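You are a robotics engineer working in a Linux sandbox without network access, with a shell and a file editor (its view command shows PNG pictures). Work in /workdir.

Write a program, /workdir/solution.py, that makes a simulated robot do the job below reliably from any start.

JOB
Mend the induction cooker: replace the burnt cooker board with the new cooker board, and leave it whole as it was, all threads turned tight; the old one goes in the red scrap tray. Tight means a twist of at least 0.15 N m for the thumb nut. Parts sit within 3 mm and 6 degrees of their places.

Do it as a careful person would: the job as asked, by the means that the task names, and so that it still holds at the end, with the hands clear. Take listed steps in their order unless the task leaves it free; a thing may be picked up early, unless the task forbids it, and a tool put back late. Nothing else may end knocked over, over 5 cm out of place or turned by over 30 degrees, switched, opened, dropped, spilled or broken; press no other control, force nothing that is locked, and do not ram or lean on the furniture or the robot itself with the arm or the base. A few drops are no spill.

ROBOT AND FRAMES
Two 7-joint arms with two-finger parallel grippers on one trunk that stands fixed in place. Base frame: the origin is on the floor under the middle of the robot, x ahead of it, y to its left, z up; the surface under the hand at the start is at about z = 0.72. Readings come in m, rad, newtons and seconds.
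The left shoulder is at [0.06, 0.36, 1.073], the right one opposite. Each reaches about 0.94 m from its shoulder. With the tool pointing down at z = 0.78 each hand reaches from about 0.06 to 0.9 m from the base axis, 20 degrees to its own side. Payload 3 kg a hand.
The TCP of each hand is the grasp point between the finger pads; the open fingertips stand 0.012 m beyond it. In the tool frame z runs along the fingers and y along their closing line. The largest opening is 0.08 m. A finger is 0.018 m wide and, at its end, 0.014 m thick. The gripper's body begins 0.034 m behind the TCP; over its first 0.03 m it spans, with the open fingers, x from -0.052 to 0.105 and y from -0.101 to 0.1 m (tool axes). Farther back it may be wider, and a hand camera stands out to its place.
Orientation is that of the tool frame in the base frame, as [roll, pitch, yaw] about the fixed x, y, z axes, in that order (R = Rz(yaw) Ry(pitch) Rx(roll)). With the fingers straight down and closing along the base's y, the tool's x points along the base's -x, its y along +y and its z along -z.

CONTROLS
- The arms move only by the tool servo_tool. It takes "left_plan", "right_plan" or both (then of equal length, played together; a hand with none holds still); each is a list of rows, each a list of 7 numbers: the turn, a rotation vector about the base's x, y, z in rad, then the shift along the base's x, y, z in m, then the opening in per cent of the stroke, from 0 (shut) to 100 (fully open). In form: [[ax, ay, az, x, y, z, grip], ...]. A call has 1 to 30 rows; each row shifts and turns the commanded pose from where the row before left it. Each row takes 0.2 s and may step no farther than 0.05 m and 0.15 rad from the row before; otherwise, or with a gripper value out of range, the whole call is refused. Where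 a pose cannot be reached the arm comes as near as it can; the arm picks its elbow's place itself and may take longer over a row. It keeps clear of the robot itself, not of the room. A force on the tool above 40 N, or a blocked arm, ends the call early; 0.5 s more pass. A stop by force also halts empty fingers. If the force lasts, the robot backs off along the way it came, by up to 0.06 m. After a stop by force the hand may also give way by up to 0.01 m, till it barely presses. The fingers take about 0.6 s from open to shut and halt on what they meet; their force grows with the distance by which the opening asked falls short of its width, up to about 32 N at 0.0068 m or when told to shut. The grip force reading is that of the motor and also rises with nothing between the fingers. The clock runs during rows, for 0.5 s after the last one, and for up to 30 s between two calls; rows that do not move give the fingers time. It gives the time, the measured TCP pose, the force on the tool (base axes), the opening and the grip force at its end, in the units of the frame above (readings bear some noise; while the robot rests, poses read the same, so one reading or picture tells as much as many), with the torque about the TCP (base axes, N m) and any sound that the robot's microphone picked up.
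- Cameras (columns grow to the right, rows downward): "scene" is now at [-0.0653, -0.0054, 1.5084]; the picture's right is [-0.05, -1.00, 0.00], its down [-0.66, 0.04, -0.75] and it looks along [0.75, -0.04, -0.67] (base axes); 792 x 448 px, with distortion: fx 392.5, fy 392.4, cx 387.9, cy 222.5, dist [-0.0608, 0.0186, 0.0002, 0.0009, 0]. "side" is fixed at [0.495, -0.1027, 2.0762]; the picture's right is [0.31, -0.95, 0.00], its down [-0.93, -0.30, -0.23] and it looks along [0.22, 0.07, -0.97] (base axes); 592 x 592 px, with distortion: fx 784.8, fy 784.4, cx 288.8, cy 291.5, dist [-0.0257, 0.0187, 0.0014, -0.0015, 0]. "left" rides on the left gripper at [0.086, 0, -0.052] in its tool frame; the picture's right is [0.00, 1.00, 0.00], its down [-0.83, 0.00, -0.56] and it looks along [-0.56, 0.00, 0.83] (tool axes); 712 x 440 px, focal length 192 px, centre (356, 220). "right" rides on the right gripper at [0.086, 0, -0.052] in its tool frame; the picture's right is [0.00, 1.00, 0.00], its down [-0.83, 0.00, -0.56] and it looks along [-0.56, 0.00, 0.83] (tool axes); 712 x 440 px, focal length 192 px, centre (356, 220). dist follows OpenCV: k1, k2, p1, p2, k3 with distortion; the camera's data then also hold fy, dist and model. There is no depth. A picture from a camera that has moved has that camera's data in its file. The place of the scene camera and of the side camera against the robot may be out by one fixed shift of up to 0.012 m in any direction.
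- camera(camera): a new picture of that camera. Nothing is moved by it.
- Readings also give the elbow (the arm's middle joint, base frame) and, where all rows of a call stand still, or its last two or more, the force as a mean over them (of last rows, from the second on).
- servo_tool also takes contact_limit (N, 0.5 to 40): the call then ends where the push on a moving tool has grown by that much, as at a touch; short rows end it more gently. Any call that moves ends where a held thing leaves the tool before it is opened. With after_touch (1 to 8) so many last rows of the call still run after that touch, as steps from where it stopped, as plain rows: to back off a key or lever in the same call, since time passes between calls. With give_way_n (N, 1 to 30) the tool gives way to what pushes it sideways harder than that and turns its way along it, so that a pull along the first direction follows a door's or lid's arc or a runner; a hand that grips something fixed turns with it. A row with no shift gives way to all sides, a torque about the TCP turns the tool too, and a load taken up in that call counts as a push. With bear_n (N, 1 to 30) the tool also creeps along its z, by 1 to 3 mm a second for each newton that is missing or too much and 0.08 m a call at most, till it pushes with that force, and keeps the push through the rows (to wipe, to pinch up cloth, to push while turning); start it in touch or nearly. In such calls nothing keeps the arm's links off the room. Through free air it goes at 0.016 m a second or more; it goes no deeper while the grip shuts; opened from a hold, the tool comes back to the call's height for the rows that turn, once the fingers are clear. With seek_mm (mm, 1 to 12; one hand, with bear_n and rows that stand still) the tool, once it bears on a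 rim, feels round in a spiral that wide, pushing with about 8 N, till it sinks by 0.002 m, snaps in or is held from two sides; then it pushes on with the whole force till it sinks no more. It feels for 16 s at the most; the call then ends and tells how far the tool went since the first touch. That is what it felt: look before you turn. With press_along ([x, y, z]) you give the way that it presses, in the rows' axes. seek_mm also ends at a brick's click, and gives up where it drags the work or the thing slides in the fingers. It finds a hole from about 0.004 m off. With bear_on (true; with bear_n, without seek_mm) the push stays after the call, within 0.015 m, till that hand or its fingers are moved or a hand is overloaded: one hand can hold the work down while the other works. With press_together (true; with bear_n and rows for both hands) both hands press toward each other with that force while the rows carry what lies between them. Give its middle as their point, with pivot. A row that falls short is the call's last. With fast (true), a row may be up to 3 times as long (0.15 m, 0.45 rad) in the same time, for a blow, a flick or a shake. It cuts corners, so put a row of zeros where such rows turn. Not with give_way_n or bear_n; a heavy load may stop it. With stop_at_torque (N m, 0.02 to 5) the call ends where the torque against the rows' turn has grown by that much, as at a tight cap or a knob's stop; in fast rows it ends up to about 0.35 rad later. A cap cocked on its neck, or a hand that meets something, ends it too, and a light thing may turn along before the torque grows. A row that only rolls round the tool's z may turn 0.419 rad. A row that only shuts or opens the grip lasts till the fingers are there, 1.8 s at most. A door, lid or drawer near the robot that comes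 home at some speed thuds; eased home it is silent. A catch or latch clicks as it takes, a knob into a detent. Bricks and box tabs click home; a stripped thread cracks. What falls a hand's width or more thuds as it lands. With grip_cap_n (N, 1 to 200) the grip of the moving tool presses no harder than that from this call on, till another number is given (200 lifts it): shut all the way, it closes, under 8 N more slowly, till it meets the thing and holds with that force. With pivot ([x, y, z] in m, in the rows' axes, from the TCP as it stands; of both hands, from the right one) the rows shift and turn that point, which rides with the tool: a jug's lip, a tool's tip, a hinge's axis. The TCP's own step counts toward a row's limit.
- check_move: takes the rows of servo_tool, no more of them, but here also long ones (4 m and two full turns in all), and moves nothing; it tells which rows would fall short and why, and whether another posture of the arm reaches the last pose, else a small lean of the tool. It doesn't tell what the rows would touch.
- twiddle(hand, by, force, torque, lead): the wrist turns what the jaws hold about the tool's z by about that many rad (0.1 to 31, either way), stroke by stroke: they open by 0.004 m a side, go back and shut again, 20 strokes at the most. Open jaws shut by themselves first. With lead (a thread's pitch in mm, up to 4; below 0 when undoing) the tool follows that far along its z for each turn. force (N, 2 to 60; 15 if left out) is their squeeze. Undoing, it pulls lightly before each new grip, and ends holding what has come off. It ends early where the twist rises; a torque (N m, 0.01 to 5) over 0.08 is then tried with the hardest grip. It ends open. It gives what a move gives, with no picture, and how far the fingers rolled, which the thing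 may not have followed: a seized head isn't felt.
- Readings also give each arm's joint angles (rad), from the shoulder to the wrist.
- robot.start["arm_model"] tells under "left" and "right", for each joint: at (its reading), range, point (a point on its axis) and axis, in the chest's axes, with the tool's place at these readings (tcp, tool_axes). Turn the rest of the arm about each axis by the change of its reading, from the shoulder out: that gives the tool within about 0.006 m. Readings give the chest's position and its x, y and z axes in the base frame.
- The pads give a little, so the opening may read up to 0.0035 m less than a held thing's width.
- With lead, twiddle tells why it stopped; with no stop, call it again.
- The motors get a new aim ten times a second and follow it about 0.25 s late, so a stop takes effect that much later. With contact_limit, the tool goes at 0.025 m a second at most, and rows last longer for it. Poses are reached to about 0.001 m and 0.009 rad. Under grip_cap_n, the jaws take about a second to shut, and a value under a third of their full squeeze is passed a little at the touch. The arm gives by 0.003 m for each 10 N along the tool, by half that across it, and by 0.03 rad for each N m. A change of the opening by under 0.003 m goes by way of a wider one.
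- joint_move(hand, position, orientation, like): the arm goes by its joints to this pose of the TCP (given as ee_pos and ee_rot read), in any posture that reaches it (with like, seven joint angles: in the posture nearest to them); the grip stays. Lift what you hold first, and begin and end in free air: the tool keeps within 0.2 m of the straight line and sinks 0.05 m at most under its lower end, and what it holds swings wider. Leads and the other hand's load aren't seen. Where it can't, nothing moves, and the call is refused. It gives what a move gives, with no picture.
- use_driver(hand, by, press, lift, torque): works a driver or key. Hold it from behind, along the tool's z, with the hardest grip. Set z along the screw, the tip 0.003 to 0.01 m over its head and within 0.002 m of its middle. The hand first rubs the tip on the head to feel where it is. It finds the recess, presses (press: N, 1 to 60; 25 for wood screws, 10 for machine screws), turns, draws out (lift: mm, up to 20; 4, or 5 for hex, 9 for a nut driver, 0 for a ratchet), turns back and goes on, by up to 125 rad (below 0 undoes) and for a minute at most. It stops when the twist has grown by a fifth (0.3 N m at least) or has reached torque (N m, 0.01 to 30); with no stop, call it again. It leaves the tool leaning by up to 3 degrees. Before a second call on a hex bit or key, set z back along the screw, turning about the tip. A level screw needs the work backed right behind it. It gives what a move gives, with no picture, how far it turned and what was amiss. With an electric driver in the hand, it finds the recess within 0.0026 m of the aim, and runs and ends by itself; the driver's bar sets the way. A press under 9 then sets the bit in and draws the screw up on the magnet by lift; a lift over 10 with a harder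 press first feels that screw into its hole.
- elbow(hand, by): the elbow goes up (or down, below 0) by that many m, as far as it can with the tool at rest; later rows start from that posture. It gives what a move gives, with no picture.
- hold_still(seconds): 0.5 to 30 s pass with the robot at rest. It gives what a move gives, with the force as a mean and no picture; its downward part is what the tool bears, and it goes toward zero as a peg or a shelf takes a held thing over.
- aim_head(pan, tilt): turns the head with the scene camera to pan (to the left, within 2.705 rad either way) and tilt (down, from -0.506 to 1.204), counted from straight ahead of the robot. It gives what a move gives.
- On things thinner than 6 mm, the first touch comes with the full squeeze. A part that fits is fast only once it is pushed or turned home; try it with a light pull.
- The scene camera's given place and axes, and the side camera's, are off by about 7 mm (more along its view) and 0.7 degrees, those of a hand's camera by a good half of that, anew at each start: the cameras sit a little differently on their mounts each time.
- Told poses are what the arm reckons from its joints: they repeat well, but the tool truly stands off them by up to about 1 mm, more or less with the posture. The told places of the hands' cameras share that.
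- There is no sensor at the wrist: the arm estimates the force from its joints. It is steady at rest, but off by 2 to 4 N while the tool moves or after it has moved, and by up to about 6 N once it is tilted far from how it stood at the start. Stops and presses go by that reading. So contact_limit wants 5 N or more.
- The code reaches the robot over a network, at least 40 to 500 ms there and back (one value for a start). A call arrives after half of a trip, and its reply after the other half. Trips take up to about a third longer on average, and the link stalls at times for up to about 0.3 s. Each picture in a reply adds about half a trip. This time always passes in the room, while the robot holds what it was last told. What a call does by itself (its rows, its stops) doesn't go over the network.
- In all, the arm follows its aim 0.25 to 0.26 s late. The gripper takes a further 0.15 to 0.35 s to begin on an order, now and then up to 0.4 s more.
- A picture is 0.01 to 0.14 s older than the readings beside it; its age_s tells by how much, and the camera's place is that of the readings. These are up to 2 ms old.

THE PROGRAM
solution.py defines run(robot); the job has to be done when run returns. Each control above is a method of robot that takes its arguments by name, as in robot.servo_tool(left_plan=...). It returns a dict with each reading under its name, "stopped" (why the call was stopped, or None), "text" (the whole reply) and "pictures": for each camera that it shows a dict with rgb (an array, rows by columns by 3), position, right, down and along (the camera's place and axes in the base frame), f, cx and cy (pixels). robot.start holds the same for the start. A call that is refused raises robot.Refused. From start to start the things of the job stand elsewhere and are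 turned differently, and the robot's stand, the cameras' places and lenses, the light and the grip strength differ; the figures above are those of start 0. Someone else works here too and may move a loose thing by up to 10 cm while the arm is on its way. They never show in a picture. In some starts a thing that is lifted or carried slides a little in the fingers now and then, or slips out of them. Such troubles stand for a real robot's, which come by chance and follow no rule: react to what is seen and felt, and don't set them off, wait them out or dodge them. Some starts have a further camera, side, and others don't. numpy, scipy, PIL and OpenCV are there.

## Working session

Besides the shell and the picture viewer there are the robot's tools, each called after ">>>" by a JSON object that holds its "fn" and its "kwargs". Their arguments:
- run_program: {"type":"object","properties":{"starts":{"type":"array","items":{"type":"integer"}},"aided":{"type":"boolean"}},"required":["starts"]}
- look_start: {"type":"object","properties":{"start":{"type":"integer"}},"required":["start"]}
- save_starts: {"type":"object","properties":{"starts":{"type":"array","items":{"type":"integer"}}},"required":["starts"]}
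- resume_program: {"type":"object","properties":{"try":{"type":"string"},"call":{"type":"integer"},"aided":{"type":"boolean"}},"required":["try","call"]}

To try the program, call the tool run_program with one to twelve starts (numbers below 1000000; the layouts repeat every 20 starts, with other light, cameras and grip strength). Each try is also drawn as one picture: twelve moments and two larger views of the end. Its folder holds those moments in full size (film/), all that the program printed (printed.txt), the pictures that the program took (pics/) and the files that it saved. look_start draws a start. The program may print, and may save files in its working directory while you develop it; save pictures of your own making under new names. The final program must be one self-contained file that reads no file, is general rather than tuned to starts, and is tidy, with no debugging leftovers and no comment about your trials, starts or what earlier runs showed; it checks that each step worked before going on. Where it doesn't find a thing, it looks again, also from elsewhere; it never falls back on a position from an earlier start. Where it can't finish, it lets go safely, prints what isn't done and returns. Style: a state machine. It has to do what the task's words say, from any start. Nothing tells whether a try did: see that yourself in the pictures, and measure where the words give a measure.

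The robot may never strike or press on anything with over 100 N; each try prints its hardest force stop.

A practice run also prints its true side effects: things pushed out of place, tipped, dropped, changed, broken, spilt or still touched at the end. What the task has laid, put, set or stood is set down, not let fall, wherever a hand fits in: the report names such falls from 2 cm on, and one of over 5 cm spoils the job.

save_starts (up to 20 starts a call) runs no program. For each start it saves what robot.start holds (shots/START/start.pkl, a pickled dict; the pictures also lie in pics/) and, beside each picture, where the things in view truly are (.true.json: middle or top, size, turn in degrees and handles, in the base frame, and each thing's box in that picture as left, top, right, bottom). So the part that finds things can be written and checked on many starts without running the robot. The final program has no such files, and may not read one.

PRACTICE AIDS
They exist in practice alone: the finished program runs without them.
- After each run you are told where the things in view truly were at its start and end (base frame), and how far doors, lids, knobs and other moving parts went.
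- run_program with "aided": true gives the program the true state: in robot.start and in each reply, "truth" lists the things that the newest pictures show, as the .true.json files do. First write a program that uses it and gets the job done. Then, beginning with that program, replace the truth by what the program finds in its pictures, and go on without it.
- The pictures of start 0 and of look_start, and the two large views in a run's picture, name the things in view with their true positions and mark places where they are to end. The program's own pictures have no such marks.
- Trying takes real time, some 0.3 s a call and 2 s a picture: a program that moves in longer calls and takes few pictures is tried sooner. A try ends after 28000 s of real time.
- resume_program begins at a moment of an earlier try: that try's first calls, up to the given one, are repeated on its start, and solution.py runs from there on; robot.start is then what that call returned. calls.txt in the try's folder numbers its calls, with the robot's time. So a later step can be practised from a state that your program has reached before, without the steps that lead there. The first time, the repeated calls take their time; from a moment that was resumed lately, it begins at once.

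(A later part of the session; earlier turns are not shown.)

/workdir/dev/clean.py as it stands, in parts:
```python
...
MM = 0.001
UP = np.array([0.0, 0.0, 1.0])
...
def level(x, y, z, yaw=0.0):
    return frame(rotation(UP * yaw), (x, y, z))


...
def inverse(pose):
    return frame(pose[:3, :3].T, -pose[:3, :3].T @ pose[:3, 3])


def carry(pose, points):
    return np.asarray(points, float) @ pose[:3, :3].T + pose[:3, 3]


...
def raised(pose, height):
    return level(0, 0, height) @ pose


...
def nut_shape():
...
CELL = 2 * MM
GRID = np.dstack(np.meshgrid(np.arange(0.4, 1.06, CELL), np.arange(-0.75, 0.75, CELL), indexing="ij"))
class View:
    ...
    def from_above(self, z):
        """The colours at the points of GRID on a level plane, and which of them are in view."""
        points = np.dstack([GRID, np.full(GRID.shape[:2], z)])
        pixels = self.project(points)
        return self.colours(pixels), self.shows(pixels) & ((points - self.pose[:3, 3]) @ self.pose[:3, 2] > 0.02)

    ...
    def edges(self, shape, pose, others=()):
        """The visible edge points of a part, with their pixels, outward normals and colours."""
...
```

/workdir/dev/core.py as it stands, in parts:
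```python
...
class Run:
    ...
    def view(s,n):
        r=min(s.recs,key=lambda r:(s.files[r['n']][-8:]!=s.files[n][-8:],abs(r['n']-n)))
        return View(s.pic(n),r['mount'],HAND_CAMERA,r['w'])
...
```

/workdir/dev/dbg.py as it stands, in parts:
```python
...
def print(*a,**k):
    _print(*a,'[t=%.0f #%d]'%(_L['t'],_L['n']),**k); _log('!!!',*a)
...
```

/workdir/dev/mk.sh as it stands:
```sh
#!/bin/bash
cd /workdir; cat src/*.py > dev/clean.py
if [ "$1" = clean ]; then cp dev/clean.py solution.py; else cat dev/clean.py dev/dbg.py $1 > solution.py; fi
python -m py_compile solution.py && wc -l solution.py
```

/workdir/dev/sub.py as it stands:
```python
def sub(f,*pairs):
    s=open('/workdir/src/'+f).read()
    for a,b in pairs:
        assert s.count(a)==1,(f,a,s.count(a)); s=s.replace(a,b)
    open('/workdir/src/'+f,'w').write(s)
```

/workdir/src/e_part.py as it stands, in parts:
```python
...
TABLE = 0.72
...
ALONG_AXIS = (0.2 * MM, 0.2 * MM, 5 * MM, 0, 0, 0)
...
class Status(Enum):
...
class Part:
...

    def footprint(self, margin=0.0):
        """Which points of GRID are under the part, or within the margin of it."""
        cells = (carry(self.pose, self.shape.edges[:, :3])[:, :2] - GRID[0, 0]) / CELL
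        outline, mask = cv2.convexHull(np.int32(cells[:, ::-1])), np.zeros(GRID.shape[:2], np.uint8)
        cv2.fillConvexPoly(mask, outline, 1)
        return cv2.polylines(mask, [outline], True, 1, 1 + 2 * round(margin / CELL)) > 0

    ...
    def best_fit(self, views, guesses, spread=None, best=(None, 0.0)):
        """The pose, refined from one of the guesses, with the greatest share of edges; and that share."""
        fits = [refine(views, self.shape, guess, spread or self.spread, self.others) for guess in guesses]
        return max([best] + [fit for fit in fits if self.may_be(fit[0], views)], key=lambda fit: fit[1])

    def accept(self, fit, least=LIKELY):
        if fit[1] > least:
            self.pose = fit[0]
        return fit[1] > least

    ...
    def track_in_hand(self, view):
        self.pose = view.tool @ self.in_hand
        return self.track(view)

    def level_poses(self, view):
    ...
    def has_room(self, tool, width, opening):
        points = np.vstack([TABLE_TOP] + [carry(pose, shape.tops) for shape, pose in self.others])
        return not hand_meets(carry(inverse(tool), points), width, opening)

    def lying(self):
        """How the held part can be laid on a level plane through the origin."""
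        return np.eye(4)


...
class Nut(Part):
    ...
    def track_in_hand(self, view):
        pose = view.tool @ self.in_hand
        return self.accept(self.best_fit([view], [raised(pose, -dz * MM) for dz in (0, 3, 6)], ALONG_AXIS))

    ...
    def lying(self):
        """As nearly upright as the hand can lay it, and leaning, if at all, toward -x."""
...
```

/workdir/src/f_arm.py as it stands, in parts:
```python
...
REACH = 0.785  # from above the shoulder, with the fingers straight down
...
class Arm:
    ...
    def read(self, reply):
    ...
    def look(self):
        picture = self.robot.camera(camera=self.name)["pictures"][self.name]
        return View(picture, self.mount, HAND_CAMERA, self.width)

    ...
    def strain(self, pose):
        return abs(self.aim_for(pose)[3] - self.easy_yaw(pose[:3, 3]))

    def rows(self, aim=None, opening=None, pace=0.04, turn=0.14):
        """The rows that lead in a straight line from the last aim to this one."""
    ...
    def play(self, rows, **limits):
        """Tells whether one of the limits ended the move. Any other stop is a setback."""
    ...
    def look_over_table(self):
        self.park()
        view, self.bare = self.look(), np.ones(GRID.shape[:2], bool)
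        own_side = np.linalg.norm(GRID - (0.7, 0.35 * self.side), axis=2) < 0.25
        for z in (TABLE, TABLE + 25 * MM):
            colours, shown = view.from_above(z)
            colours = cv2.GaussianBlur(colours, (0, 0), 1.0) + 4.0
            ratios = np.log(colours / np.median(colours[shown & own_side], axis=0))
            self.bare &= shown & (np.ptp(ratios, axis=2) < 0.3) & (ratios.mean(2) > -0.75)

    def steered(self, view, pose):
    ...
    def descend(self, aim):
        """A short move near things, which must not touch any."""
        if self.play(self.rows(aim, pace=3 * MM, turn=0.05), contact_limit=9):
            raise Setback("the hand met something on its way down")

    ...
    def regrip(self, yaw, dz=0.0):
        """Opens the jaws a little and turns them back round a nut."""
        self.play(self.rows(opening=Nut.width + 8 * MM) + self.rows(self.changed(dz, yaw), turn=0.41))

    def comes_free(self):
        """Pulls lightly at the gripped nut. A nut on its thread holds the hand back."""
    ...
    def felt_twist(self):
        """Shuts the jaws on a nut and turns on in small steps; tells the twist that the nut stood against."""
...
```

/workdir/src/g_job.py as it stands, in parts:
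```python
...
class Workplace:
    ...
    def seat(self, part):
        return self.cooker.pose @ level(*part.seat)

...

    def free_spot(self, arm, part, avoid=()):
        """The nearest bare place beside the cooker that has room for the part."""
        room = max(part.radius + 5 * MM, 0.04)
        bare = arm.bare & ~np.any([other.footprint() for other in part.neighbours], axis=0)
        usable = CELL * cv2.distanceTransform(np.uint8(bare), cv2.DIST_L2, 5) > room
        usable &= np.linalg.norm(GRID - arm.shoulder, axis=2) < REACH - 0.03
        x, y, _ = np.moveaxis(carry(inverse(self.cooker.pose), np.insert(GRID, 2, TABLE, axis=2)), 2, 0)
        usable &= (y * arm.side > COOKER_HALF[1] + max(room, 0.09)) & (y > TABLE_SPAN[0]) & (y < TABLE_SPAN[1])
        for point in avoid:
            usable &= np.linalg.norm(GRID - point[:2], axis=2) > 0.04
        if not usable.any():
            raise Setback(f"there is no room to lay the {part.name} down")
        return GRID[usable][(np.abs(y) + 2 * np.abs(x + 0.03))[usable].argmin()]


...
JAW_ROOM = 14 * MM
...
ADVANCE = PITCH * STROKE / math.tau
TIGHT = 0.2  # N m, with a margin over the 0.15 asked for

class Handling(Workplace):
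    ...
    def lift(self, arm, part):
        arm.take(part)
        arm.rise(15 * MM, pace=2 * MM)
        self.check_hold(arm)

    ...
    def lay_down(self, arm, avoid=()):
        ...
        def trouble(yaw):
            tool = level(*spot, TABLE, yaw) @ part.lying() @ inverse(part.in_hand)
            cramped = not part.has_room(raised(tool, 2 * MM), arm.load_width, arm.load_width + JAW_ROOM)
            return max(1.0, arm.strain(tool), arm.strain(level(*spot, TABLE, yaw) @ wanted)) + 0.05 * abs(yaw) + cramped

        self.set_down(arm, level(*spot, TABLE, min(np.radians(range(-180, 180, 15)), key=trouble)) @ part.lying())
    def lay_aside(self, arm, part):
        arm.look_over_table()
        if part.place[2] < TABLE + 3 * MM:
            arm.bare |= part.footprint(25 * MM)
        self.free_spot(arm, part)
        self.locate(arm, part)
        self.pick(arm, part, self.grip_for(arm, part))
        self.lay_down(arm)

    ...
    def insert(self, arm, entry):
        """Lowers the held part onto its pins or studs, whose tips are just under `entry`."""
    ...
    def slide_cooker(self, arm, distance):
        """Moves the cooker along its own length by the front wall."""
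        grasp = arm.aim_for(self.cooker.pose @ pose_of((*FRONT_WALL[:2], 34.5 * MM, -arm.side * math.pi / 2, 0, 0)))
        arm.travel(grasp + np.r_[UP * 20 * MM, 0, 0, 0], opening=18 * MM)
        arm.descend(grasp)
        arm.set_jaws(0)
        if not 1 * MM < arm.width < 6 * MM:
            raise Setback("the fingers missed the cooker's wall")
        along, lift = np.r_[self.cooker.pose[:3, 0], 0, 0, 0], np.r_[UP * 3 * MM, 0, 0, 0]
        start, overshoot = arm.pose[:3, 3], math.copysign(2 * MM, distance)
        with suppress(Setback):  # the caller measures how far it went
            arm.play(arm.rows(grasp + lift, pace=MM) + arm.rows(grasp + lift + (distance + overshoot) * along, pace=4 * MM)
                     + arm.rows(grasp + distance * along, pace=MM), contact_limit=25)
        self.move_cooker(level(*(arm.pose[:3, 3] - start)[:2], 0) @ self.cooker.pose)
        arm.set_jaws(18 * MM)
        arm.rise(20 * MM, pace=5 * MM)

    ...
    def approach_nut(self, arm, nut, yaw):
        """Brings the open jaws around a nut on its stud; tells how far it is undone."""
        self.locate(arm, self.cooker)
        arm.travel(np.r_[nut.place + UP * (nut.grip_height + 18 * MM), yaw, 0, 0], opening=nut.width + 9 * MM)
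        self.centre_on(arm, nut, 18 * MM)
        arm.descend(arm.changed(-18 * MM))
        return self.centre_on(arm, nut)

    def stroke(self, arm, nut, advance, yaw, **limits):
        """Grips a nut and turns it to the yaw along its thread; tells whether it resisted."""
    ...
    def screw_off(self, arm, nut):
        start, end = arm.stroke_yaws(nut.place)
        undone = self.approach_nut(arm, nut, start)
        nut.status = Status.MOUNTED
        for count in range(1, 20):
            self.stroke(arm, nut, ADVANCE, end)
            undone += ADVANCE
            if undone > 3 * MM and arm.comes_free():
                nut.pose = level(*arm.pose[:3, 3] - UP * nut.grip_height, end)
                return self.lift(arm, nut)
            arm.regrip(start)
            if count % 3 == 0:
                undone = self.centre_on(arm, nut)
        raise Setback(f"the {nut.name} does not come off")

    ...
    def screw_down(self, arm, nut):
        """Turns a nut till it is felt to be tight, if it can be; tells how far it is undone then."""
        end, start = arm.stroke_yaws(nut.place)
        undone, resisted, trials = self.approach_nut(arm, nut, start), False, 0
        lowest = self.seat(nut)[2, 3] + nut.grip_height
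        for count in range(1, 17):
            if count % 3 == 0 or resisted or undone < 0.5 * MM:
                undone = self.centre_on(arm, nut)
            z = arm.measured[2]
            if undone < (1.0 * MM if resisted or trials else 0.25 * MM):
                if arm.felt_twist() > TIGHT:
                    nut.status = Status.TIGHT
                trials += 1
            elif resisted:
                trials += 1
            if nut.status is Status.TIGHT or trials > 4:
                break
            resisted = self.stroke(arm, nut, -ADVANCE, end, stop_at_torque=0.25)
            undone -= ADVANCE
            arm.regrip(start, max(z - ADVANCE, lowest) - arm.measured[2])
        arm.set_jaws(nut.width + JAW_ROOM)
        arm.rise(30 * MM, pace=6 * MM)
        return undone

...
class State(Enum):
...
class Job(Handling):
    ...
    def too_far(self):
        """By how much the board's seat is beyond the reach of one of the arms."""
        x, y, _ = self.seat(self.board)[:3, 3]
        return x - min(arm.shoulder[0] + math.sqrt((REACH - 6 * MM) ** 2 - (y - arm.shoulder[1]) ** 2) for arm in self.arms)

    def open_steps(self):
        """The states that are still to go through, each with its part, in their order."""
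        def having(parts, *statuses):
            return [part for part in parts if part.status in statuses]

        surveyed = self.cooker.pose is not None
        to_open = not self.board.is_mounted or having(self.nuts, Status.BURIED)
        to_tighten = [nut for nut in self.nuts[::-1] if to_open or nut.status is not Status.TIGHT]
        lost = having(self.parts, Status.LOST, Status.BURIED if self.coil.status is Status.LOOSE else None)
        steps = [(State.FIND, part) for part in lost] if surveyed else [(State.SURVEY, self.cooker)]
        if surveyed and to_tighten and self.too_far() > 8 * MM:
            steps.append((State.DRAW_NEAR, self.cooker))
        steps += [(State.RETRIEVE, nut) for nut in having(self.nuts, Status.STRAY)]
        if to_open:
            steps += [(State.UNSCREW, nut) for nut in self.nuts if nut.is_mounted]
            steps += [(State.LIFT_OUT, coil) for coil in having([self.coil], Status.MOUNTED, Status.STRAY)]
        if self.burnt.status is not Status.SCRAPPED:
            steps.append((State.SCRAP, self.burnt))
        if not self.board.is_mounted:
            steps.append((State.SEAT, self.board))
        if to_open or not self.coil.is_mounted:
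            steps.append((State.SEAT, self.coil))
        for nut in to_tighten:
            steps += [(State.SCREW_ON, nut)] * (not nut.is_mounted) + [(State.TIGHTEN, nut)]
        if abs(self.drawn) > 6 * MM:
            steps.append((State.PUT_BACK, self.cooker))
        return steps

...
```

```bash
cd /workdir && cat dev/sub.py && python - <<'E'
import sys; sys.path.insert(0,'dev')
from sub import sub
sub('e_part.py',
('''    def footprint(self, margin=0.0):
        """Which points of GRID are under the part, or within the margin of it."""
        cells = (carry(self.pose, self.shape.edges[:, :3])[:, :2] - GRID[0, 0]) / CELL
''','''    def footprint(self, pose, margin=0.0):
        """Which points of GRID are under the part, or within the margin of it."""
        cells = (carry(pose, self.shape.edges[:, :3])[:, :2] - GRID[0, 0]) / CELL
'''),
('''        pose = view.tool @ self.in_hand
        return self.accept(self.best_fit([view], [raised(pose, -dz * MM) for dz in (0, 3, 6)], ALONG_AXIS))
''','''        """The fingers centre it between them; it can only slide down."""
        pose = view.tool @ level(0, -carry(self.in_hand, UP * self.thickness / 2)[1], 0) @ self.in_hand
        return self.accept(self.best_fit([view], [raised(pose, -dz * MM) for dz in (0, 3, 6)], ALONG_AXIS))
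'''))
sub('f_arm.py',
('''        view, self.bare = self.look(), np.ones(GRID.shape[:2], bool)
        own_side = np.linalg.norm(GRID - (0.7, 0.35 * self.side), axis=2) < 0.25
        for z in (TABLE, TABLE + 25 * MM):
            colours, shown = view.from_above(z)
            colours = cv2.GaussianBlur(colours, (0, 0), 1.0) + 4.0
            ratios = np.log(colours / np.median(colours[shown & own_side], axis=0))
            self.bare &= shown & (np.ptp(ratios, axis=2) < 0.3) & (ratios.mean(2) > -0.75)
''','''        colours, shown = self.look().from_above(TABLE)
        colours = cv2.GaussianBlur(colours, (0, 0), 1.0) + 4.0
        own_side = np.linalg.norm(GRID - (0.7, 0.35 * self.side), axis=2) < 0.25
        ratios = np.log(colours / np.median(colours[shown & own_side], axis=0))
        self.bare = shown & (np.ptp(ratios, axis=2) < 0.3) & (ratios.mean(2) > -0.75)
'''),
('''        """A short move near things, which must not touch any."""
        if self.play(self.rows(aim, pace=3 * MM, turn=0.05), contact_limit=9):
''','''        """A short move near things, which must not touch any before its very end."""
        touched = self.play(self.rows(aim, pace=3 * MM, turn=0.05), contact_limit=9)
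        if touched and np.linalg.norm(self.measured[:3] - aim[:3]) > 1.5 * MM:
'''))
sub('g_job.py',
('''    def free_spot(self, arm, part, avoid=()):
        """The nearest bare place beside the cooker that has room for the part."""
        room = max(part.radius + 5 * MM, 0.04)
        bare = arm.bare & ~np.any([other.footprint() for other in part.neighbours], axis=0)
        usable = CELL * cv2.distanceTransform(np.uint8(bare), cv2.DIST_L2, 5) > room
        usable &= np.linalg.norm(GRID - arm.shoulder, axis=2) < REACH - 0.03
''','''    def free_spot(self, arm, part, avoid=()):
        """The nearest bare place beside the cooker that has room for the part, or as nearly so as there is."""
        room = max(part.radius + 8 * MM, 0.04)
        for other in part.neighbours:
            arm.bare &= ~other.footprint(other.pose)
        lack = np.maximum(room - CELL * cv2.distanceTransform(np.uint8(arm.bare), cv2.DIST_L2, 5), 0)
        usable = (lack < 0.3 * room) & (np.linalg.norm(GRID - arm.shoulder, axis=2) < REACH - 0.03)
'''),
('''(np.abs(y) + 2 * np.abs(x + 0.03))[usable]''','''(np.abs(y) + 2 * np.abs(x + 0.03) + 30 * lack)[usable]'''),
('''            tool = level(*spot, TABLE, yaw) @ part.lying() @ inverse(part.in_hand)
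            cramped = not part.has_room(raised(tool, 2 * MM), arm.load_width, arm.load_width + JAW_ROOM)
            return max(1.0, arm.strain(tool), arm.strain(level(*spot, TABLE, yaw) @ wanted)) + 0.05 * abs(yaw) + cramped
''','''            place = level(*spot, TABLE, yaw)
            tool = place @ part.lying() @ inverse(part.in_hand)
            cramped = not part.has_room(raised(tool, 2 * MM), arm.load_width, arm.load_width + JAW_ROOM)
            cramped += min(1.0, np.sum(part.footprint(place, 4 * MM) & ~arm.bare) / 60)
            return max(1.0, arm.strain(tool), arm.strain(place @ wanted)) + 0.05 * abs(yaw) + cramped
'''),
('part.footprint(25 * MM)','part.footprint(part.pose, 25 * MM)'),
('34.5 * MM, -arm.side','35.5 * MM, -arm.side'),
('TIGHT = 0.2  #','TIGHT = 0.24  #'),
('''        for count in range(1, 20):
            self.stroke(arm, nut, ADVANCE, end)
            undone += ADVANCE
            if undone > 3 * MM and arm.comes_free():
                nut.pose = level(*arm.pose[:3, 3] - UP * nut.grip_height, end)
                return self.lift(arm, nut)
            arm.regrip(start)
            if count % 3 == 0:
''','''        for count in range(0 if undone > 5 * MM else 1, 20):  # one that may be off already is first only tried
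            advance, yaw = (ADVANCE, end) if count else (0.0, start)
            self.stroke(arm, nut, advance, yaw)
            undone += advance
            if undone > 3 * MM and arm.comes_free():
                nut.pose = level(*arm.pose[:3, 3] - UP * nut.grip_height, yaw)
                return self.lift(arm, nut)
            arm.regrip(start)
            if count % 3 == 0:
'''),
('''        undone, resisted, trials = self.approach_nut(arm, nut, start), False, 0
        lowest = self.seat(nut)[2, 3] + nut.grip_height
        for count in range(1, 17):
''','''        undone, resisted, tried = self.approach_nut(arm, nut, start), False, False
        lowest = self.seat(nut)[2, 3] + nut.grip_height
        for count in range(1, 19):
'''),
('''            if undone < (1.0 * MM if resisted or trials else 0.25 * MM):
                if arm.felt_twist() > TIGHT:
                    nut.status = Status.TIGHT
                trials += 1
            elif resisted:
                trials += 1
            if nut.status is Status.TIGHT or trials > 4:
                break
''','''            if undone < (0.8 * MM if resisted or tried else 0.25 * MM):
                tried = True
                if arm.felt_twist() > TIGHT:
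                    nut.status = Status.TIGHT
                    break
'''),
('''        if surveyed and to_tighten and self.too_far() > 8 * MM:''','''        if surveyed and not self.visits[State.PUT_BACK, self.cooker] and to_tighten and self.too_far() > 8 * MM:'''),
)
E
cat > /tmp/b.py <<'E'
exec(open('/workdir/dev/core.py').read())
for run in ('014_start4','014_start13','014_start5','014_start14','014_start2','014_start3'):
    R=Run(run); out=[]
    for r in R.recs:
        if 'nut' in r['part'] and r['w']<0.023 and r['pose'] is not None:
            v=R.view(r['n']); nut=Nut([],'n',nut_shape(),is_brass); nut.pose=r['guess']; nut.in_hand=inverse(v.tool)@r['guess']
            keep={}
            acc=nut.accept
            nut.accept=lambda fit: keep.update(fit=fit)
            nut.track_in_hand(v); h=inverse(v.tool)@keep['fit'][0]
            out.append('%d>%d(%.1f)'%(r['share']*100,keep['fit'][1]*100,h[1,3]*1e3))
    print(run,' '.join(out))
E
python /tmp/b.py
```

```text
def sub(f,*pairs):
    s=open('/workdir/src/'+f).read()
    for a,b in pairs:
        assert s.count(a)==1,(f,a,s.count(a)); s=s.replace(a,b)
    open('/workdir/src/'+f,'w').write(s)
014_start4 82>84(0.0) 85>85(0.1) 84>85(0.0) 92>86(0.1) 94>94(0.1) 84>82(0.1) 53>83(0.1) 48>87(0.2) 52>77(0.1) 62>85(0.1) 69>93(0.1) 87>91(0.1) 71>87(0.1) 70>76(0.1) 77>80(0.1) 54>79(0.0) 61>77(0.0) 71>78(0.0) 72>79(0.0) 75>77(0.0) 81>75(0.0)
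014_start13 89>79(0.1) 88>90(0.1) 86>76(0.1) 83>82(0.1) 81>76(0.1) 83>83(0.1) 59>88(0.0) 73>83(0.1) 73>83(0.0) 76>82(0.0) 80>83(0.0) 72>81(0.1) 82>70(0.1) 89>81(0.1) 86>86(0.1) 90>84(0.1) 88>86(0.1) 42>77(0.1) 41>64(0.1) 30>76(0.1) 84>88(0.2) 86>78(0.1) 78>78(0.1)
014_start5 77>70(0.0) 79>76(0.0) 91>91(0.0) 92>92(0.0) 82>80(0.1) 86>84(0.0) 90>84(0.1) 90>86(0.1) 94>94(0.1) 91>91(0.1) 55>91(0.0) 62>88(0.0) 68>89(-0.0) 44>94(0.0) 52>83(0.0) 53>80(0.0) 44>83(0.1) 45>87(0.0) 52>82(0.0) 50>73(0.1) 56>77(0.0)
014_start14 83>83(-0.1) 87>75(-0.0) 87>91(-0.0) 79>74(-0.0) 86>86(0.0) 86>79(-0.0) 84>82(-0.0) 92>92(0.0) 86>86(-0.0) 76>75(0.0) 88>91(0.1) 95>91(0.1) 93>91(0.1) 87>87(0.1) 91>89(0.1) 67>89(-0.0) 84>91(-0.0) 79>88(-0.0)
014_start2 83>83(0.1) 80>71(0.1) 86>82(0.1) 87>75(0.1) 94>96(0.1) 93>91(0.1) 82>82(0.1) 86>84(0.1) 83>85(0.1) 82>79(0.1) 88>91(0.0) 91>84(-0.0) 62>73(0.1) 68>83(0.1) 72>84(0.1)
014_start3 86>77(0.0) 82>86(0.0) 85>87(0.0) 83>83(-0.0) 94>90(0.2) 83>83(0.2)
```

```bash
cd /workdir && dev/mk.sh
```

```text
1600 solution.py
```

>>> {"fn": "run_program", "kwargs": {"starts": [20,21,23,26,27,28,29,30,31,36,37,39], "aided": true}}

```text
start 20: the program ran to its end; ended at 1250 s after 600 calls; force stops 0; side effects: none; picture: runs/015_start20/film.png
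truly, at the start (base frame, m): new cooker board middle [0.811, -0.274, 0.744], turned -146.0 degrees; heating coil middle [0.757, 0.01, 0.769], turned -90.0 degrees; thumb nut middle [0.808, -0.069, 0.772], turned -90.0 degrees; thumb nut middle [0.808, 0.089, 0.772], turned -90.0 degrees; thumb nut middle [0.663, 0.01, 0.772], turned -90.0 degrees; burnt cooker board middle [0.815, 0.01, 0.744], turned -90.0 degrees; scrap top [0.836, 0.288, 0.724], turned -92.0 degrees; red scrap tray middle [0.836, 0.288, 0.731], turned -92.0 degrees; opened induction cooker middle [0.745, 0.01, 0.745], turned -90.0 degrees; spare board pad middle [0.838, -0.24, 0.725], turned -125.0 degrees
truly, at the end (base frame, m): new cooker board middle [0.812, 0.01, 0.744], turned -89.0 degrees; heating coil middle [0.755, 0.009, 0.769], turned -90.0 degrees; thumb nut middle [0.806, -0.07, 0.772], turned -7.0 degrees; thumb nut middle [0.805, 0.088, 0.772], turned -11.0 degrees; thumb nut middle [0.66, 0.008, 0.772], turned -8.0 degrees; burnt cooker board middle [0.837, 0.287, 0.738], turned -92.0 degrees; scrap top [0.836, 0.288, 0.724], turned -92.0 degrees; red scrap tray middle [0.836, 0.288, 0.731], turned -92.0 degrees; spare board pad middle [0.838, -0.24, 0.725], turned -125.0 degrees
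The cooker is mended. [t=1250 #600]

start 21: the program ran to its end; ended at 1056 s after 629 calls; force stops 0; side effects: none; picture: runs/015_start21/film.png
truly, at the start (base frame, m): new cooker board middle [0.671, -0.246, 0.741], turned -165.0 degrees; heating coil middle [0.757, 0.01, 0.769], turned -90.0 degrees; thumb nut middle [0.808, -0.069, 0.772], turned -90.0 degrees; thumb nut middle [0.808, 0.089, 0.772], turned -90.0 degrees; thumb nut middle [0.663, 0.01, 0.772], turned -90.0 degrees; burnt cooker board middle [0.815, 0.01, 0.744], turned -90.0 degrees; scrap top [0.814, 0.326, 0.724], turned -59.0 degrees; spare board pad middle [0.771, -0.232, 0.725], turned -88.0 degrees; opened induction cooker middle [0.745, 0.01, 0.745], turned -90.0 degrees; red scrap tray middle [0.814, 0.326, 0.731], turned -59.0 degrees
truly, at the end (base frame, m): new cooker board middle [0.808, 0.012, 0.744], turned -89.0 degrees; heating coil middle [0.751, 0.012, 0.769], turned -89.0 degrees; thumb nut middle [0.803, -0.067, 0.772], turned 0.0 degrees; thumb nut middle [0.801, 0.09, 0.772], turned -5.0 degrees; thumb nut middle [0.657, 0.01, 0.772], turned 28.0 degrees; burnt cooker board middle [0.815, 0.326, 0.738], turned -60.0 degrees; scrap top [0.814, 0.326, 0.724], turned -59.0 degrees; spare board pad middle [0.771, -0.232, 0.725], turned -88.0 degrees; red scrap tray middle [0.814, 0.326, 0.731], turned -59.0 degrees
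While trying to set the front thumb nut on its thread: stopped in row 13 (right hand): the held thing left the tool [t=726 #419]
The cooker is mended. [t=1056 #629]

start 23: the program ran to its end; ended at 1318 s after 635 calls; force stops 0; side effects: none; picture: runs/015_start23/film.png
truly, at the start (base frame, m): new cooker board middle [0.741, -0.214, 0.744], turned 75.0 degrees; heating coil middle [0.757, 0.01, 0.769], turned -90.0 degrees; thumb nut middle [0.808, -0.069, 0.772], turned -90.0 degrees; thumb nut middle [0.808, 0.089, 0.772], turned -90.0 degrees; thumb nut middle [0.663, 0.01, 0.772], turned -90.0 degrees; burnt cooker board middle [0.815, 0.01, 0.744], turned -90.0 degrees; scrap top [0.779, 0.312, 0.724], turned -84.0 degrees; spare board pad middle [0.798, -0.228, 0.725], turned -72.0 degrees; opened induction cooker middle [0.745, 0.01, 0.745], turned -90.0 degrees; red scrap tray middle [0.779, 0.312, 0.731], turned -84.0 degrees
truly, at the end (base frame, m): new cooker board middle [0.814, 0.01, 0.744], turned -89.0 degrees; heating coil middle [0.757, 0.009, 0.769], turned -89.0 degrees; thumb nut middle [0.809, -0.069, 0.772], turned -5.0 degrees; thumb nut middle [0.807, 0.088, 0.772], turned 0.0 degrees; thumb nut middle [0.662, 0.008, 0.772], turned -1.0 degrees; burnt cooker board middle [0.779, 0.31, 0.738], turned -83.0 degrees; scrap top [0.779, 0.312, 0.724], turned -84.0 degrees; red scrap tray middle [0.779, 0.312, 0.731], turned -84.0 degrees; spare board pad middle [0.798, -0.228, 0.725], turned -72.0 degrees
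The cooker is mended. [t=1318 #635]

start 26: the program ran to its end; ended at 1174 s after 650 calls; force stops 0; side effects: none; picture: runs/015_start26/film.png
truly, at the start (base frame, m): new cooker board middle [0.704, -0.253, 0.741], turned -94.0 degrees; heating coil middle [0.757, 0.01, 0.769], turned -90.0 degrees; thumb nut middle [0.808, -0.069, 0.772], turned -90.0 degrees; thumb nut middle [0.808, 0.089, 0.772], turned -90.0 degrees; thumb nut middle [0.663, 0.01, 0.772], turned -90.0 degrees; burnt cooker board middle [0.815, 0.01, 0.744], turned -90.0 degrees; scrap top [0.811, 0.334, 0.724], turned -81.0 degrees; spare board pad middle [0.798, -0.245, 0.725], turned -82.0 degrees; opened induction cooker middle [0.745, 0.01, 0.745], turned -90.0 degrees; red scrap tray middle [0.811, 0.334, 0.731], turned -81.0 degrees
truly, at the end (base frame, m): new cooker board middle [0.811, 0.01, 0.744], turned -90.0 degrees; heating coil middle [0.755, 0.01, 0.769], turned -90.0 degrees; thumb nut middle [0.805, -0.069, 0.772], turned -147.0 degrees; thumb nut middle [0.805, 0.089, 0.772], turned 1.0 degrees; thumb nut middle [0.66, 0.009, 0.772], turned -1.0 degrees; burnt cooker board middle [0.809, 0.332, 0.738], turned -81.0 degrees; scrap top [0.811, 0.334, 0.724], turned -81.0 degrees; red scrap tray middle [0.811, 0.334, 0.731], turned -81.0 degrees; spare board pad middle [0.798, -0.245, 0.725], turned -82.0 degrees
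While trying to set the right thumb nut on its thread: stopped in row 5 (right hand): the held thing left the tool [t=949 #524]
The cooker is mended. [t=1174 #650]

start 27: the program ran to its end; ended at 1259 s after 639 calls; force stops 0; side effects: none; picture: runs/015_start27/film.png
truly, at the start (base frame, m): new cooker board middle [0.798, -0.409, 0.743], turned 52.0 degrees; heating coil middle [0.757, -0.09, 0.769], turned -90.0 degrees; thumb nut middle [0.808, -0.169, 0.772], turned -90.0 degrees; thumb nut middle [0.808, -0.011, 0.772], turned -90.0 degrees; thumb nut middle [0.663, -0.09, 0.772], turned -90.0 degrees; burnt cooker board middle [0.815, -0.09, 0.744], turned -90.0 degrees; scrap top [0.764, 0.21, 0.724], turned -55.0 degrees; red scrap tray middle [0.764, 0.21, 0.731], turned -55.0 degrees; opened induction cooker middle [0.745, -0.09, 0.745], turned -90.0 degrees; spare board pad middle [0.844, -0.335, 0.725], turned -110.0 degrees
truly, at the end (base frame, m): new cooker board middle [0.815, -0.095, 0.744], turned -91.0 degrees; heating coil middle [0.758, -0.094, 0.769], turned -91.0 degrees; thumb nut middle [0.807, -0.174, 0.772], turned -10.0 degrees; thumb nut middle [0.81, -0.016, 0.772], turned -5.0 degrees; thumb nut middle [0.663, -0.093, 0.772], turned 0.0 degrees; burnt cooker board middle [0.766, 0.211, 0.738], turned -55.0 degrees; scrap top [0.764, 0.21, 0.724], turned -55.0 degrees; red scrap tray middle [0.764, 0.21, 0.731], turned -55.0 degrees; spare board pad middle [0.844, -0.335, 0.725], turned -110.0 degrees; opened induction cooker middle [0.745, -0.094, 0.745], turned -91.0 degrees
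The cooker is mended. [t=1259 #639]

start 28: the program ran to its end; ended at 1131 s after 612 calls; force stops 0; side effects: none; picture: runs/015_start28/film.png
truly, at the start (base frame, m): new cooker board middle [0.662, -0.243, 0.741], turned -141.0 degrees; heating coil middle [0.757, 0.01, 0.769], turned -90.0 degrees; thumb nut middle [0.808, -0.069, 0.772], turned -90.0 degrees; thumb nut middle [0.808, 0.089, 0.772], turned -90.0 degrees; thumb nut middle [0.663, 0.01, 0.772], turned -90.0 degrees; burnt cooker board middle [0.815, 0.01, 0.744], turned -90.0 degrees; scrap top [0.779, 0.332, 0.724], turned -105.0 degrees; spare board pad middle [0.763, -0.232, 0.725], turned -105.0 degrees; opened induction cooker middle [0.745, 0.01, 0.745], turned -90.0 degrees; red scrap tray middle [0.779, 0.332, 0.731], turned -105.0 degrees
truly, at the end (base frame, m): new cooker board middle [0.806, 0.008, 0.744], turned -90.0 degrees; heating coil middle [0.749, 0.008, 0.769], turned -91.0 degrees; thumb nut middle [0.799, -0.071, 0.772], turned -8.0 degrees; thumb nut middle [0.801, 0.087, 0.772], turned -11.0 degrees; thumb nut middle [0.655, 0.009, 0.772], turned 1.0 degrees; burnt cooker board middle [0.78, 0.333, 0.738], turned -105.0 degrees; scrap top [0.779, 0.332, 0.724], turned -105.0 degrees; red scrap tray middle [0.779, 0.332, 0.731], turned -105.0 degrees; spare board pad middle [0.763, -0.232, 0.725], turned -105.0 degrees
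While trying to put the new board in its seat: the new board is not where it was [t=530 #267]
The cooker is mended. [t=1131 #612]

start 29: the program ran to its end; ended at 550 s after 265 calls; force stops 0; side effects: none; picture: runs/015_start29/film.png
truly, at the start (base frame, m): new cooker board middle [0.798, -0.339, 0.744], turned -71.0 degrees; heating coil middle [0.757, 0.01, 0.769], turned -90.0 degrees; thumb nut middle [0.808, -0.069, 0.772], turned -90.0 degrees; thumb nut middle [0.808, 0.089, 0.772], turned -90.0 degrees; thumb nut middle [0.663, 0.01, 0.772], turned -90.0 degrees; burnt cooker board middle [0.815, 0.01, 0.744], turned -90.0 degrees; scrap top [0.794, 0.282, 0.724], turned -113.0 degrees; red scrap tray middle [0.794, 0.282, 0.731], turned -113.0 degrees; opened induction cooker middle [0.745, 0.01, 0.745], turned -90.0 degrees
truly, at the end (base frame, m): new cooker board middle [0.798, -0.339, 0.744], turned -71.0 degrees; heating coil middle [0.755, 0.008, 0.769], turned -90.0 degrees; thumb nut middle [0.644, -0.245, 0.727], turned -144.0 degrees; thumb nut middle [0.806, 0.087, 0.772], turned -90.0 degrees; thumb nut middle [0.718, -0.078, 0.738], turned 54.0 degrees; burnt cooker board middle [0.813, 0.009, 0.744], turned -90.0 degrees; scrap top [0.794, 0.282, 0.724], turned -113.0 degrees; red scrap tray middle [0.794, 0.282, 0.731], turned -113.0 degrees; spare board pad middle [0.792, -0.256, 0.725], turned -113.0 degrees
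While trying to unscrew the right thumb nut: something is in the way of the right thumb nut [t=208 #103]
While trying to unscrew the front thumb nut: stopped in row 8 (right hand): the held thing left the tool [t=327 #163]
While trying to take the fallen front thumb nut out of the cooker: the hand met something on its way down [t=383 #180]
While trying to take the fallen front thumb nut out of the cooker: the hand met something on its way down [t=412 #192]
While trying to take the fallen front thumb nut out of the cooker: the hand met something on its way down [t=431 #202]
While trying to take the fallen front thumb nut out of the cooker: the hand met something on its way down [t=448 #212]
While trying to take the fallen front thumb nut out of the cooker: the hand met something on its way down [t=466 #222]
While trying to take the fallen front thumb nut out of the cooker: the hand met something on its way down [t=485 #232]
While trying to take the fallen front thumb nut out of the cooker: the hand met something on its way down [t=502 #242]
While trying to take the fallen front thumb nut out of the cooker: the hand met something on its way down [t=522 #252]
Not done: take the fallen front thumb nut out of the cooker; unscrew the left thumb nut; lift out the coil; put the burnt board in the tray; put the new board in its seat; put the coil in its seat; turn the left thumb nut tight; set the front thumb nut on its thread; turn the front thumb nut tight; set the right thumb nut on its thread; turn the right thumb nut tight [t=550 #265]

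start 30: the program ran to its end; ended at 1095 s after 600 calls; force stops 0; side effects: none; picture: runs/015_start30/film.png
truly, at the start (base frame, m): new cooker board middle [0.803, -0.297, 0.744], turned 90.0 degrees; heating coil middle [0.757, 0.01, 0.769], turned -90.0 degrees; thumb nut middle [0.808, -0.069, 0.772], turned -90.0 degrees; thumb nut middle [0.808, 0.089, 0.772], turned -90.0 degrees; thumb nut middle [0.663, 0.01, 0.772], turned -90.0 degrees; burnt cooker board middle [0.815, 0.01, 0.744], turned -90.0 degrees; scrap top [0.808, 0.285, 0.724], turned -57.0 degrees; red scrap tray middle [0.808, 0.285, 0.731], turned -57.0 degrees; opened induction cooker middle [0.745, 0.01, 0.745], turned -90.0 degrees; spare board pad middle [0.785, -0.233, 0.725], turned -70.0 degrees
truly, at the end (base frame, m): new cooker board middle [0.813, 0.009, 0.744], turned -90.0 degrees; heating coil middle [0.756, 0.009, 0.769], turned -90.0 degrees; thumb nut middle [0.807, -0.07, 0.772], turned -127.0 degrees; thumb nut middle [0.807, 0.088, 0.772], turned -12.0 degrees; thumb nut middle [0.661, 0.009, 0.772], turned 1.0 degrees; burnt cooker board middle [0.809, 0.284, 0.738], turned -58.0 degrees; scrap top [0.808, 0.285, 0.724], turned -57.0 degrees; spare board pad middle [0.785, -0.233, 0.725], turned -70.0 degrees; red scrap tray middle [0.808, 0.285, 0.731], turned -57.0 degrees
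The cooker is mended. [t=1095 #600]

start 31: the program ran to its end; ended at 1064 s after 606 calls; force stops 0; side effects: none; picture: runs/015_start31/film.png
truly, at the start (base frame, m): new cooker board middle [0.822, -0.251, 0.744], turned 142.0 degrees; heating coil middle [0.757, 0.01, 0.769], turned -90.0 degrees; thumb nut middle [0.808, -0.069, 0.772], turned -90.0 degrees; thumb nut middle [0.808, 0.089, 0.772], turned -90.0 degrees; thumb nut middle [0.663, 0.01, 0.772], turned -90.0 degrees; burnt cooker board middle [0.815, 0.01, 0.744], turned -90.0 degrees; scrap top [0.782, 0.306, 0.724], turned -113.0 degrees; red scrap tray middle [0.782, 0.306, 0.731], turned -113.0 degrees; spare board pad middle [0.853, -0.243, 0.725], turned -83.0 degrees; opened induction cooker middle [0.745, 0.01, 0.745], turned -90.0 degrees
truly, at the end (base frame, m): new cooker board middle [0.807, 0.011, 0.744], turned -89.0 degrees; heating coil middle [0.75, 0.01, 0.769], turned -89.0 degrees; thumb nut middle [0.801, -0.068, 0.772], turned 4.0 degrees; thumb nut middle [0.799, 0.09, 0.772], turned 8.0 degrees; thumb nut middle [0.655, 0.01, 0.772], turned 4.0 degrees; burnt cooker board middle [0.783, 0.308, 0.738], turned 67.0 degrees; scrap top [0.782, 0.306, 0.724], turned -113.0 degrees; red scrap tray middle [0.782, 0.306, 0.731], turned -113.0 degrees; spare board pad middle [0.853, -0.243, 0.725], turned -83.0 degrees
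The cooker is mended. [t=1064 #606]

start 36: the program ran to its end; ended at 1115 s after 636 calls; force stops 0; side effects: none; picture: runs/015_start36/film.png
truly, at the start (base frame, m): new cooker board middle [0.724, -0.247, 0.743], turned 15.0 degrees; heating coil middle [0.757, 0.01, 0.769], turned -90.0 degrees; thumb nut middle [0.808, -0.069, 0.772], turned -90.0 degrees; thumb nut middle [0.808, 0.089, 0.772], turned -90.0 degrees; thumb nut middle [0.663, 0.01, 0.772], turned -90.0 degrees; burnt cooker board middle [0.815, 0.01, 0.744], turned -90.0 degrees; scrap top [0.777, 0.325, 0.724], turned -85.0 degrees; red scrap tray middle [0.777, 0.325, 0.731], turned -85.0 degrees
truly, at the end (base frame, m): new cooker board middle [0.815, 0.013, 0.744], turned -88.0 degrees; heating coil middle [0.758, 0.011, 0.769], turned -88.0 degrees; thumb nut middle [0.811, -0.066, 0.772], turned -6.0 degrees; thumb nut middle [0.806, 0.092, 0.772], turned -14.0 degrees; thumb nut middle [0.663, 0.009, 0.772], turned 6.0 degrees; burnt cooker board middle [0.777, 0.324, 0.738], turned -85.0 degrees; scrap top [0.777, 0.325, 0.724], turned -85.0 degrees; red scrap tray middle [0.777, 0.325, 0.731], turned -85.0 degrees; spare board pad middle [0.817, -0.24, 0.725], turned -120.0 degrees
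The cooker is mended. [t=1115 #636]

start 37: the program ran to its end; ended at 1203 s after 629 calls; force stops 0; side effects: none; picture: runs/015_start37/film.png
truly, at the start (base frame, m): new cooker board middle [0.756, -0.291, 0.744], turned -4.0 degrees; heating coil middle [0.757, 0.01, 0.769], turned -90.0 degrees; thumb nut middle [0.808, -0.069, 0.772], turned -90.0 degrees; thumb nut middle [0.808, 0.089, 0.772], turned -90.0 degrees; thumb nut middle [0.663, 0.01, 0.772], turned -90.0 degrees; burnt cooker board middle [0.815, 0.01, 0.744], turned -90.0 degrees; scrap top [0.808, 0.322, 0.724], turned -84.0 degrees; spare board pad middle [0.818, -0.234, 0.725], turned -95.0 degrees; red scrap tray middle [0.808, 0.322, 0.731], turned -84.0 degrees; opened induction cooker middle [0.745, 0.01, 0.745], turned -90.0 degrees
truly, at the end (base frame, m): new cooker board middle [0.814, 0.003, 0.744], turned -91.0 degrees; heating coil middle [0.757, 0.004, 0.769], turned -91.0 degrees; thumb nut middle [0.806, -0.076, 0.772], turned -6.0 degrees; thumb nut middle [0.809, 0.082, 0.772], turned -5.0 degrees; thumb nut middle [0.663, 0.006, 0.772], turned 2.0 degrees; burnt cooker board middle [0.808, 0.321, 0.738], turned -84.0 degrees; scrap top [0.808, 0.322, 0.724], turned -84.0 degrees; red scrap tray middle [0.808, 0.322, 0.731], turned -84.0 degrees; spare board pad middle [0.818, -0.234, 0.725], turned -95.0 degrees
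While trying to put the new board in its seat: the new board is not where it was [t=581 #289]
The cooker is mended. [t=1203 #629]

start 39: the program ran to its end; ended at 1220 s after 680 calls; force stops 0; side effects: none; picture: runs/015_start39/film.png
truly, at the start (base frame, m): new cooker board middle [0.685, -0.194, 0.741], turned 86.0 degrees; heating coil middle [0.757, 0.01, 0.769], turned -90.0 degrees; thumb nut middle [0.808, -0.069, 0.772], turned -90.0 degrees; thumb nut middle [0.808, 0.089, 0.772], turned -90.0 degrees; thumb nut middle [0.663, 0.01, 0.772], turned -90.0 degrees; burnt cooker board middle [0.815, 0.01, 0.744], turned -90.0 degrees; scrap top [0.797, 0.314, 0.724], turned -100.0 degrees; red scrap tray middle [0.797, 0.314, 0.731], turned -100.0 degrees; spare board pad middle [0.769, -0.229, 0.725], turned -92.0 degrees; opened induction cooker middle [0.745, 0.01, 0.745], turned -90.0 degrees
truly, at the end (base frame, m): new cooker board middle [0.813, 0.011, 0.744], turned -89.0 degrees; heating coil middle [0.755, 0.01, 0.769], turned -89.0 degrees; thumb nut middle [0.807, -0.068, 0.772], turned 0.0 degrees; thumb nut middle [0.806, 0.089, 0.772], turned -12.0 degrees; thumb nut middle [0.661, 0.009, 0.772], turned 140.0 degrees; burnt cooker board middle [0.796, 0.313, 0.738], turned -100.0 degrees; scrap top [0.797, 0.314, 0.724], turned -100.0 degrees; red scrap tray middle [0.797, 0.314, 0.731], turned -100.0 degrees; spare board pad middle [0.769, -0.229, 0.725], turned -92.0 degrees
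While trying to unscrew the front thumb nut: stopped in row 11 (right hand): the held thing left the tool [t=302 #151]
While trying to put the new board in its seat: stopped in row 14 (right hand): the arm was blocked (forearm on something outside) [t=590 #309]
While trying to put the new board in its seat: stopped in row 17 (right hand): the arm was blocked (forearm on something outside) [t=600 #314]
While trying to set the left thumb nut on its thread: stopped in row 8 (left hand): the held thing left the tool [t=708 #385]
The cooker is mended. [t=1220 #680]
```

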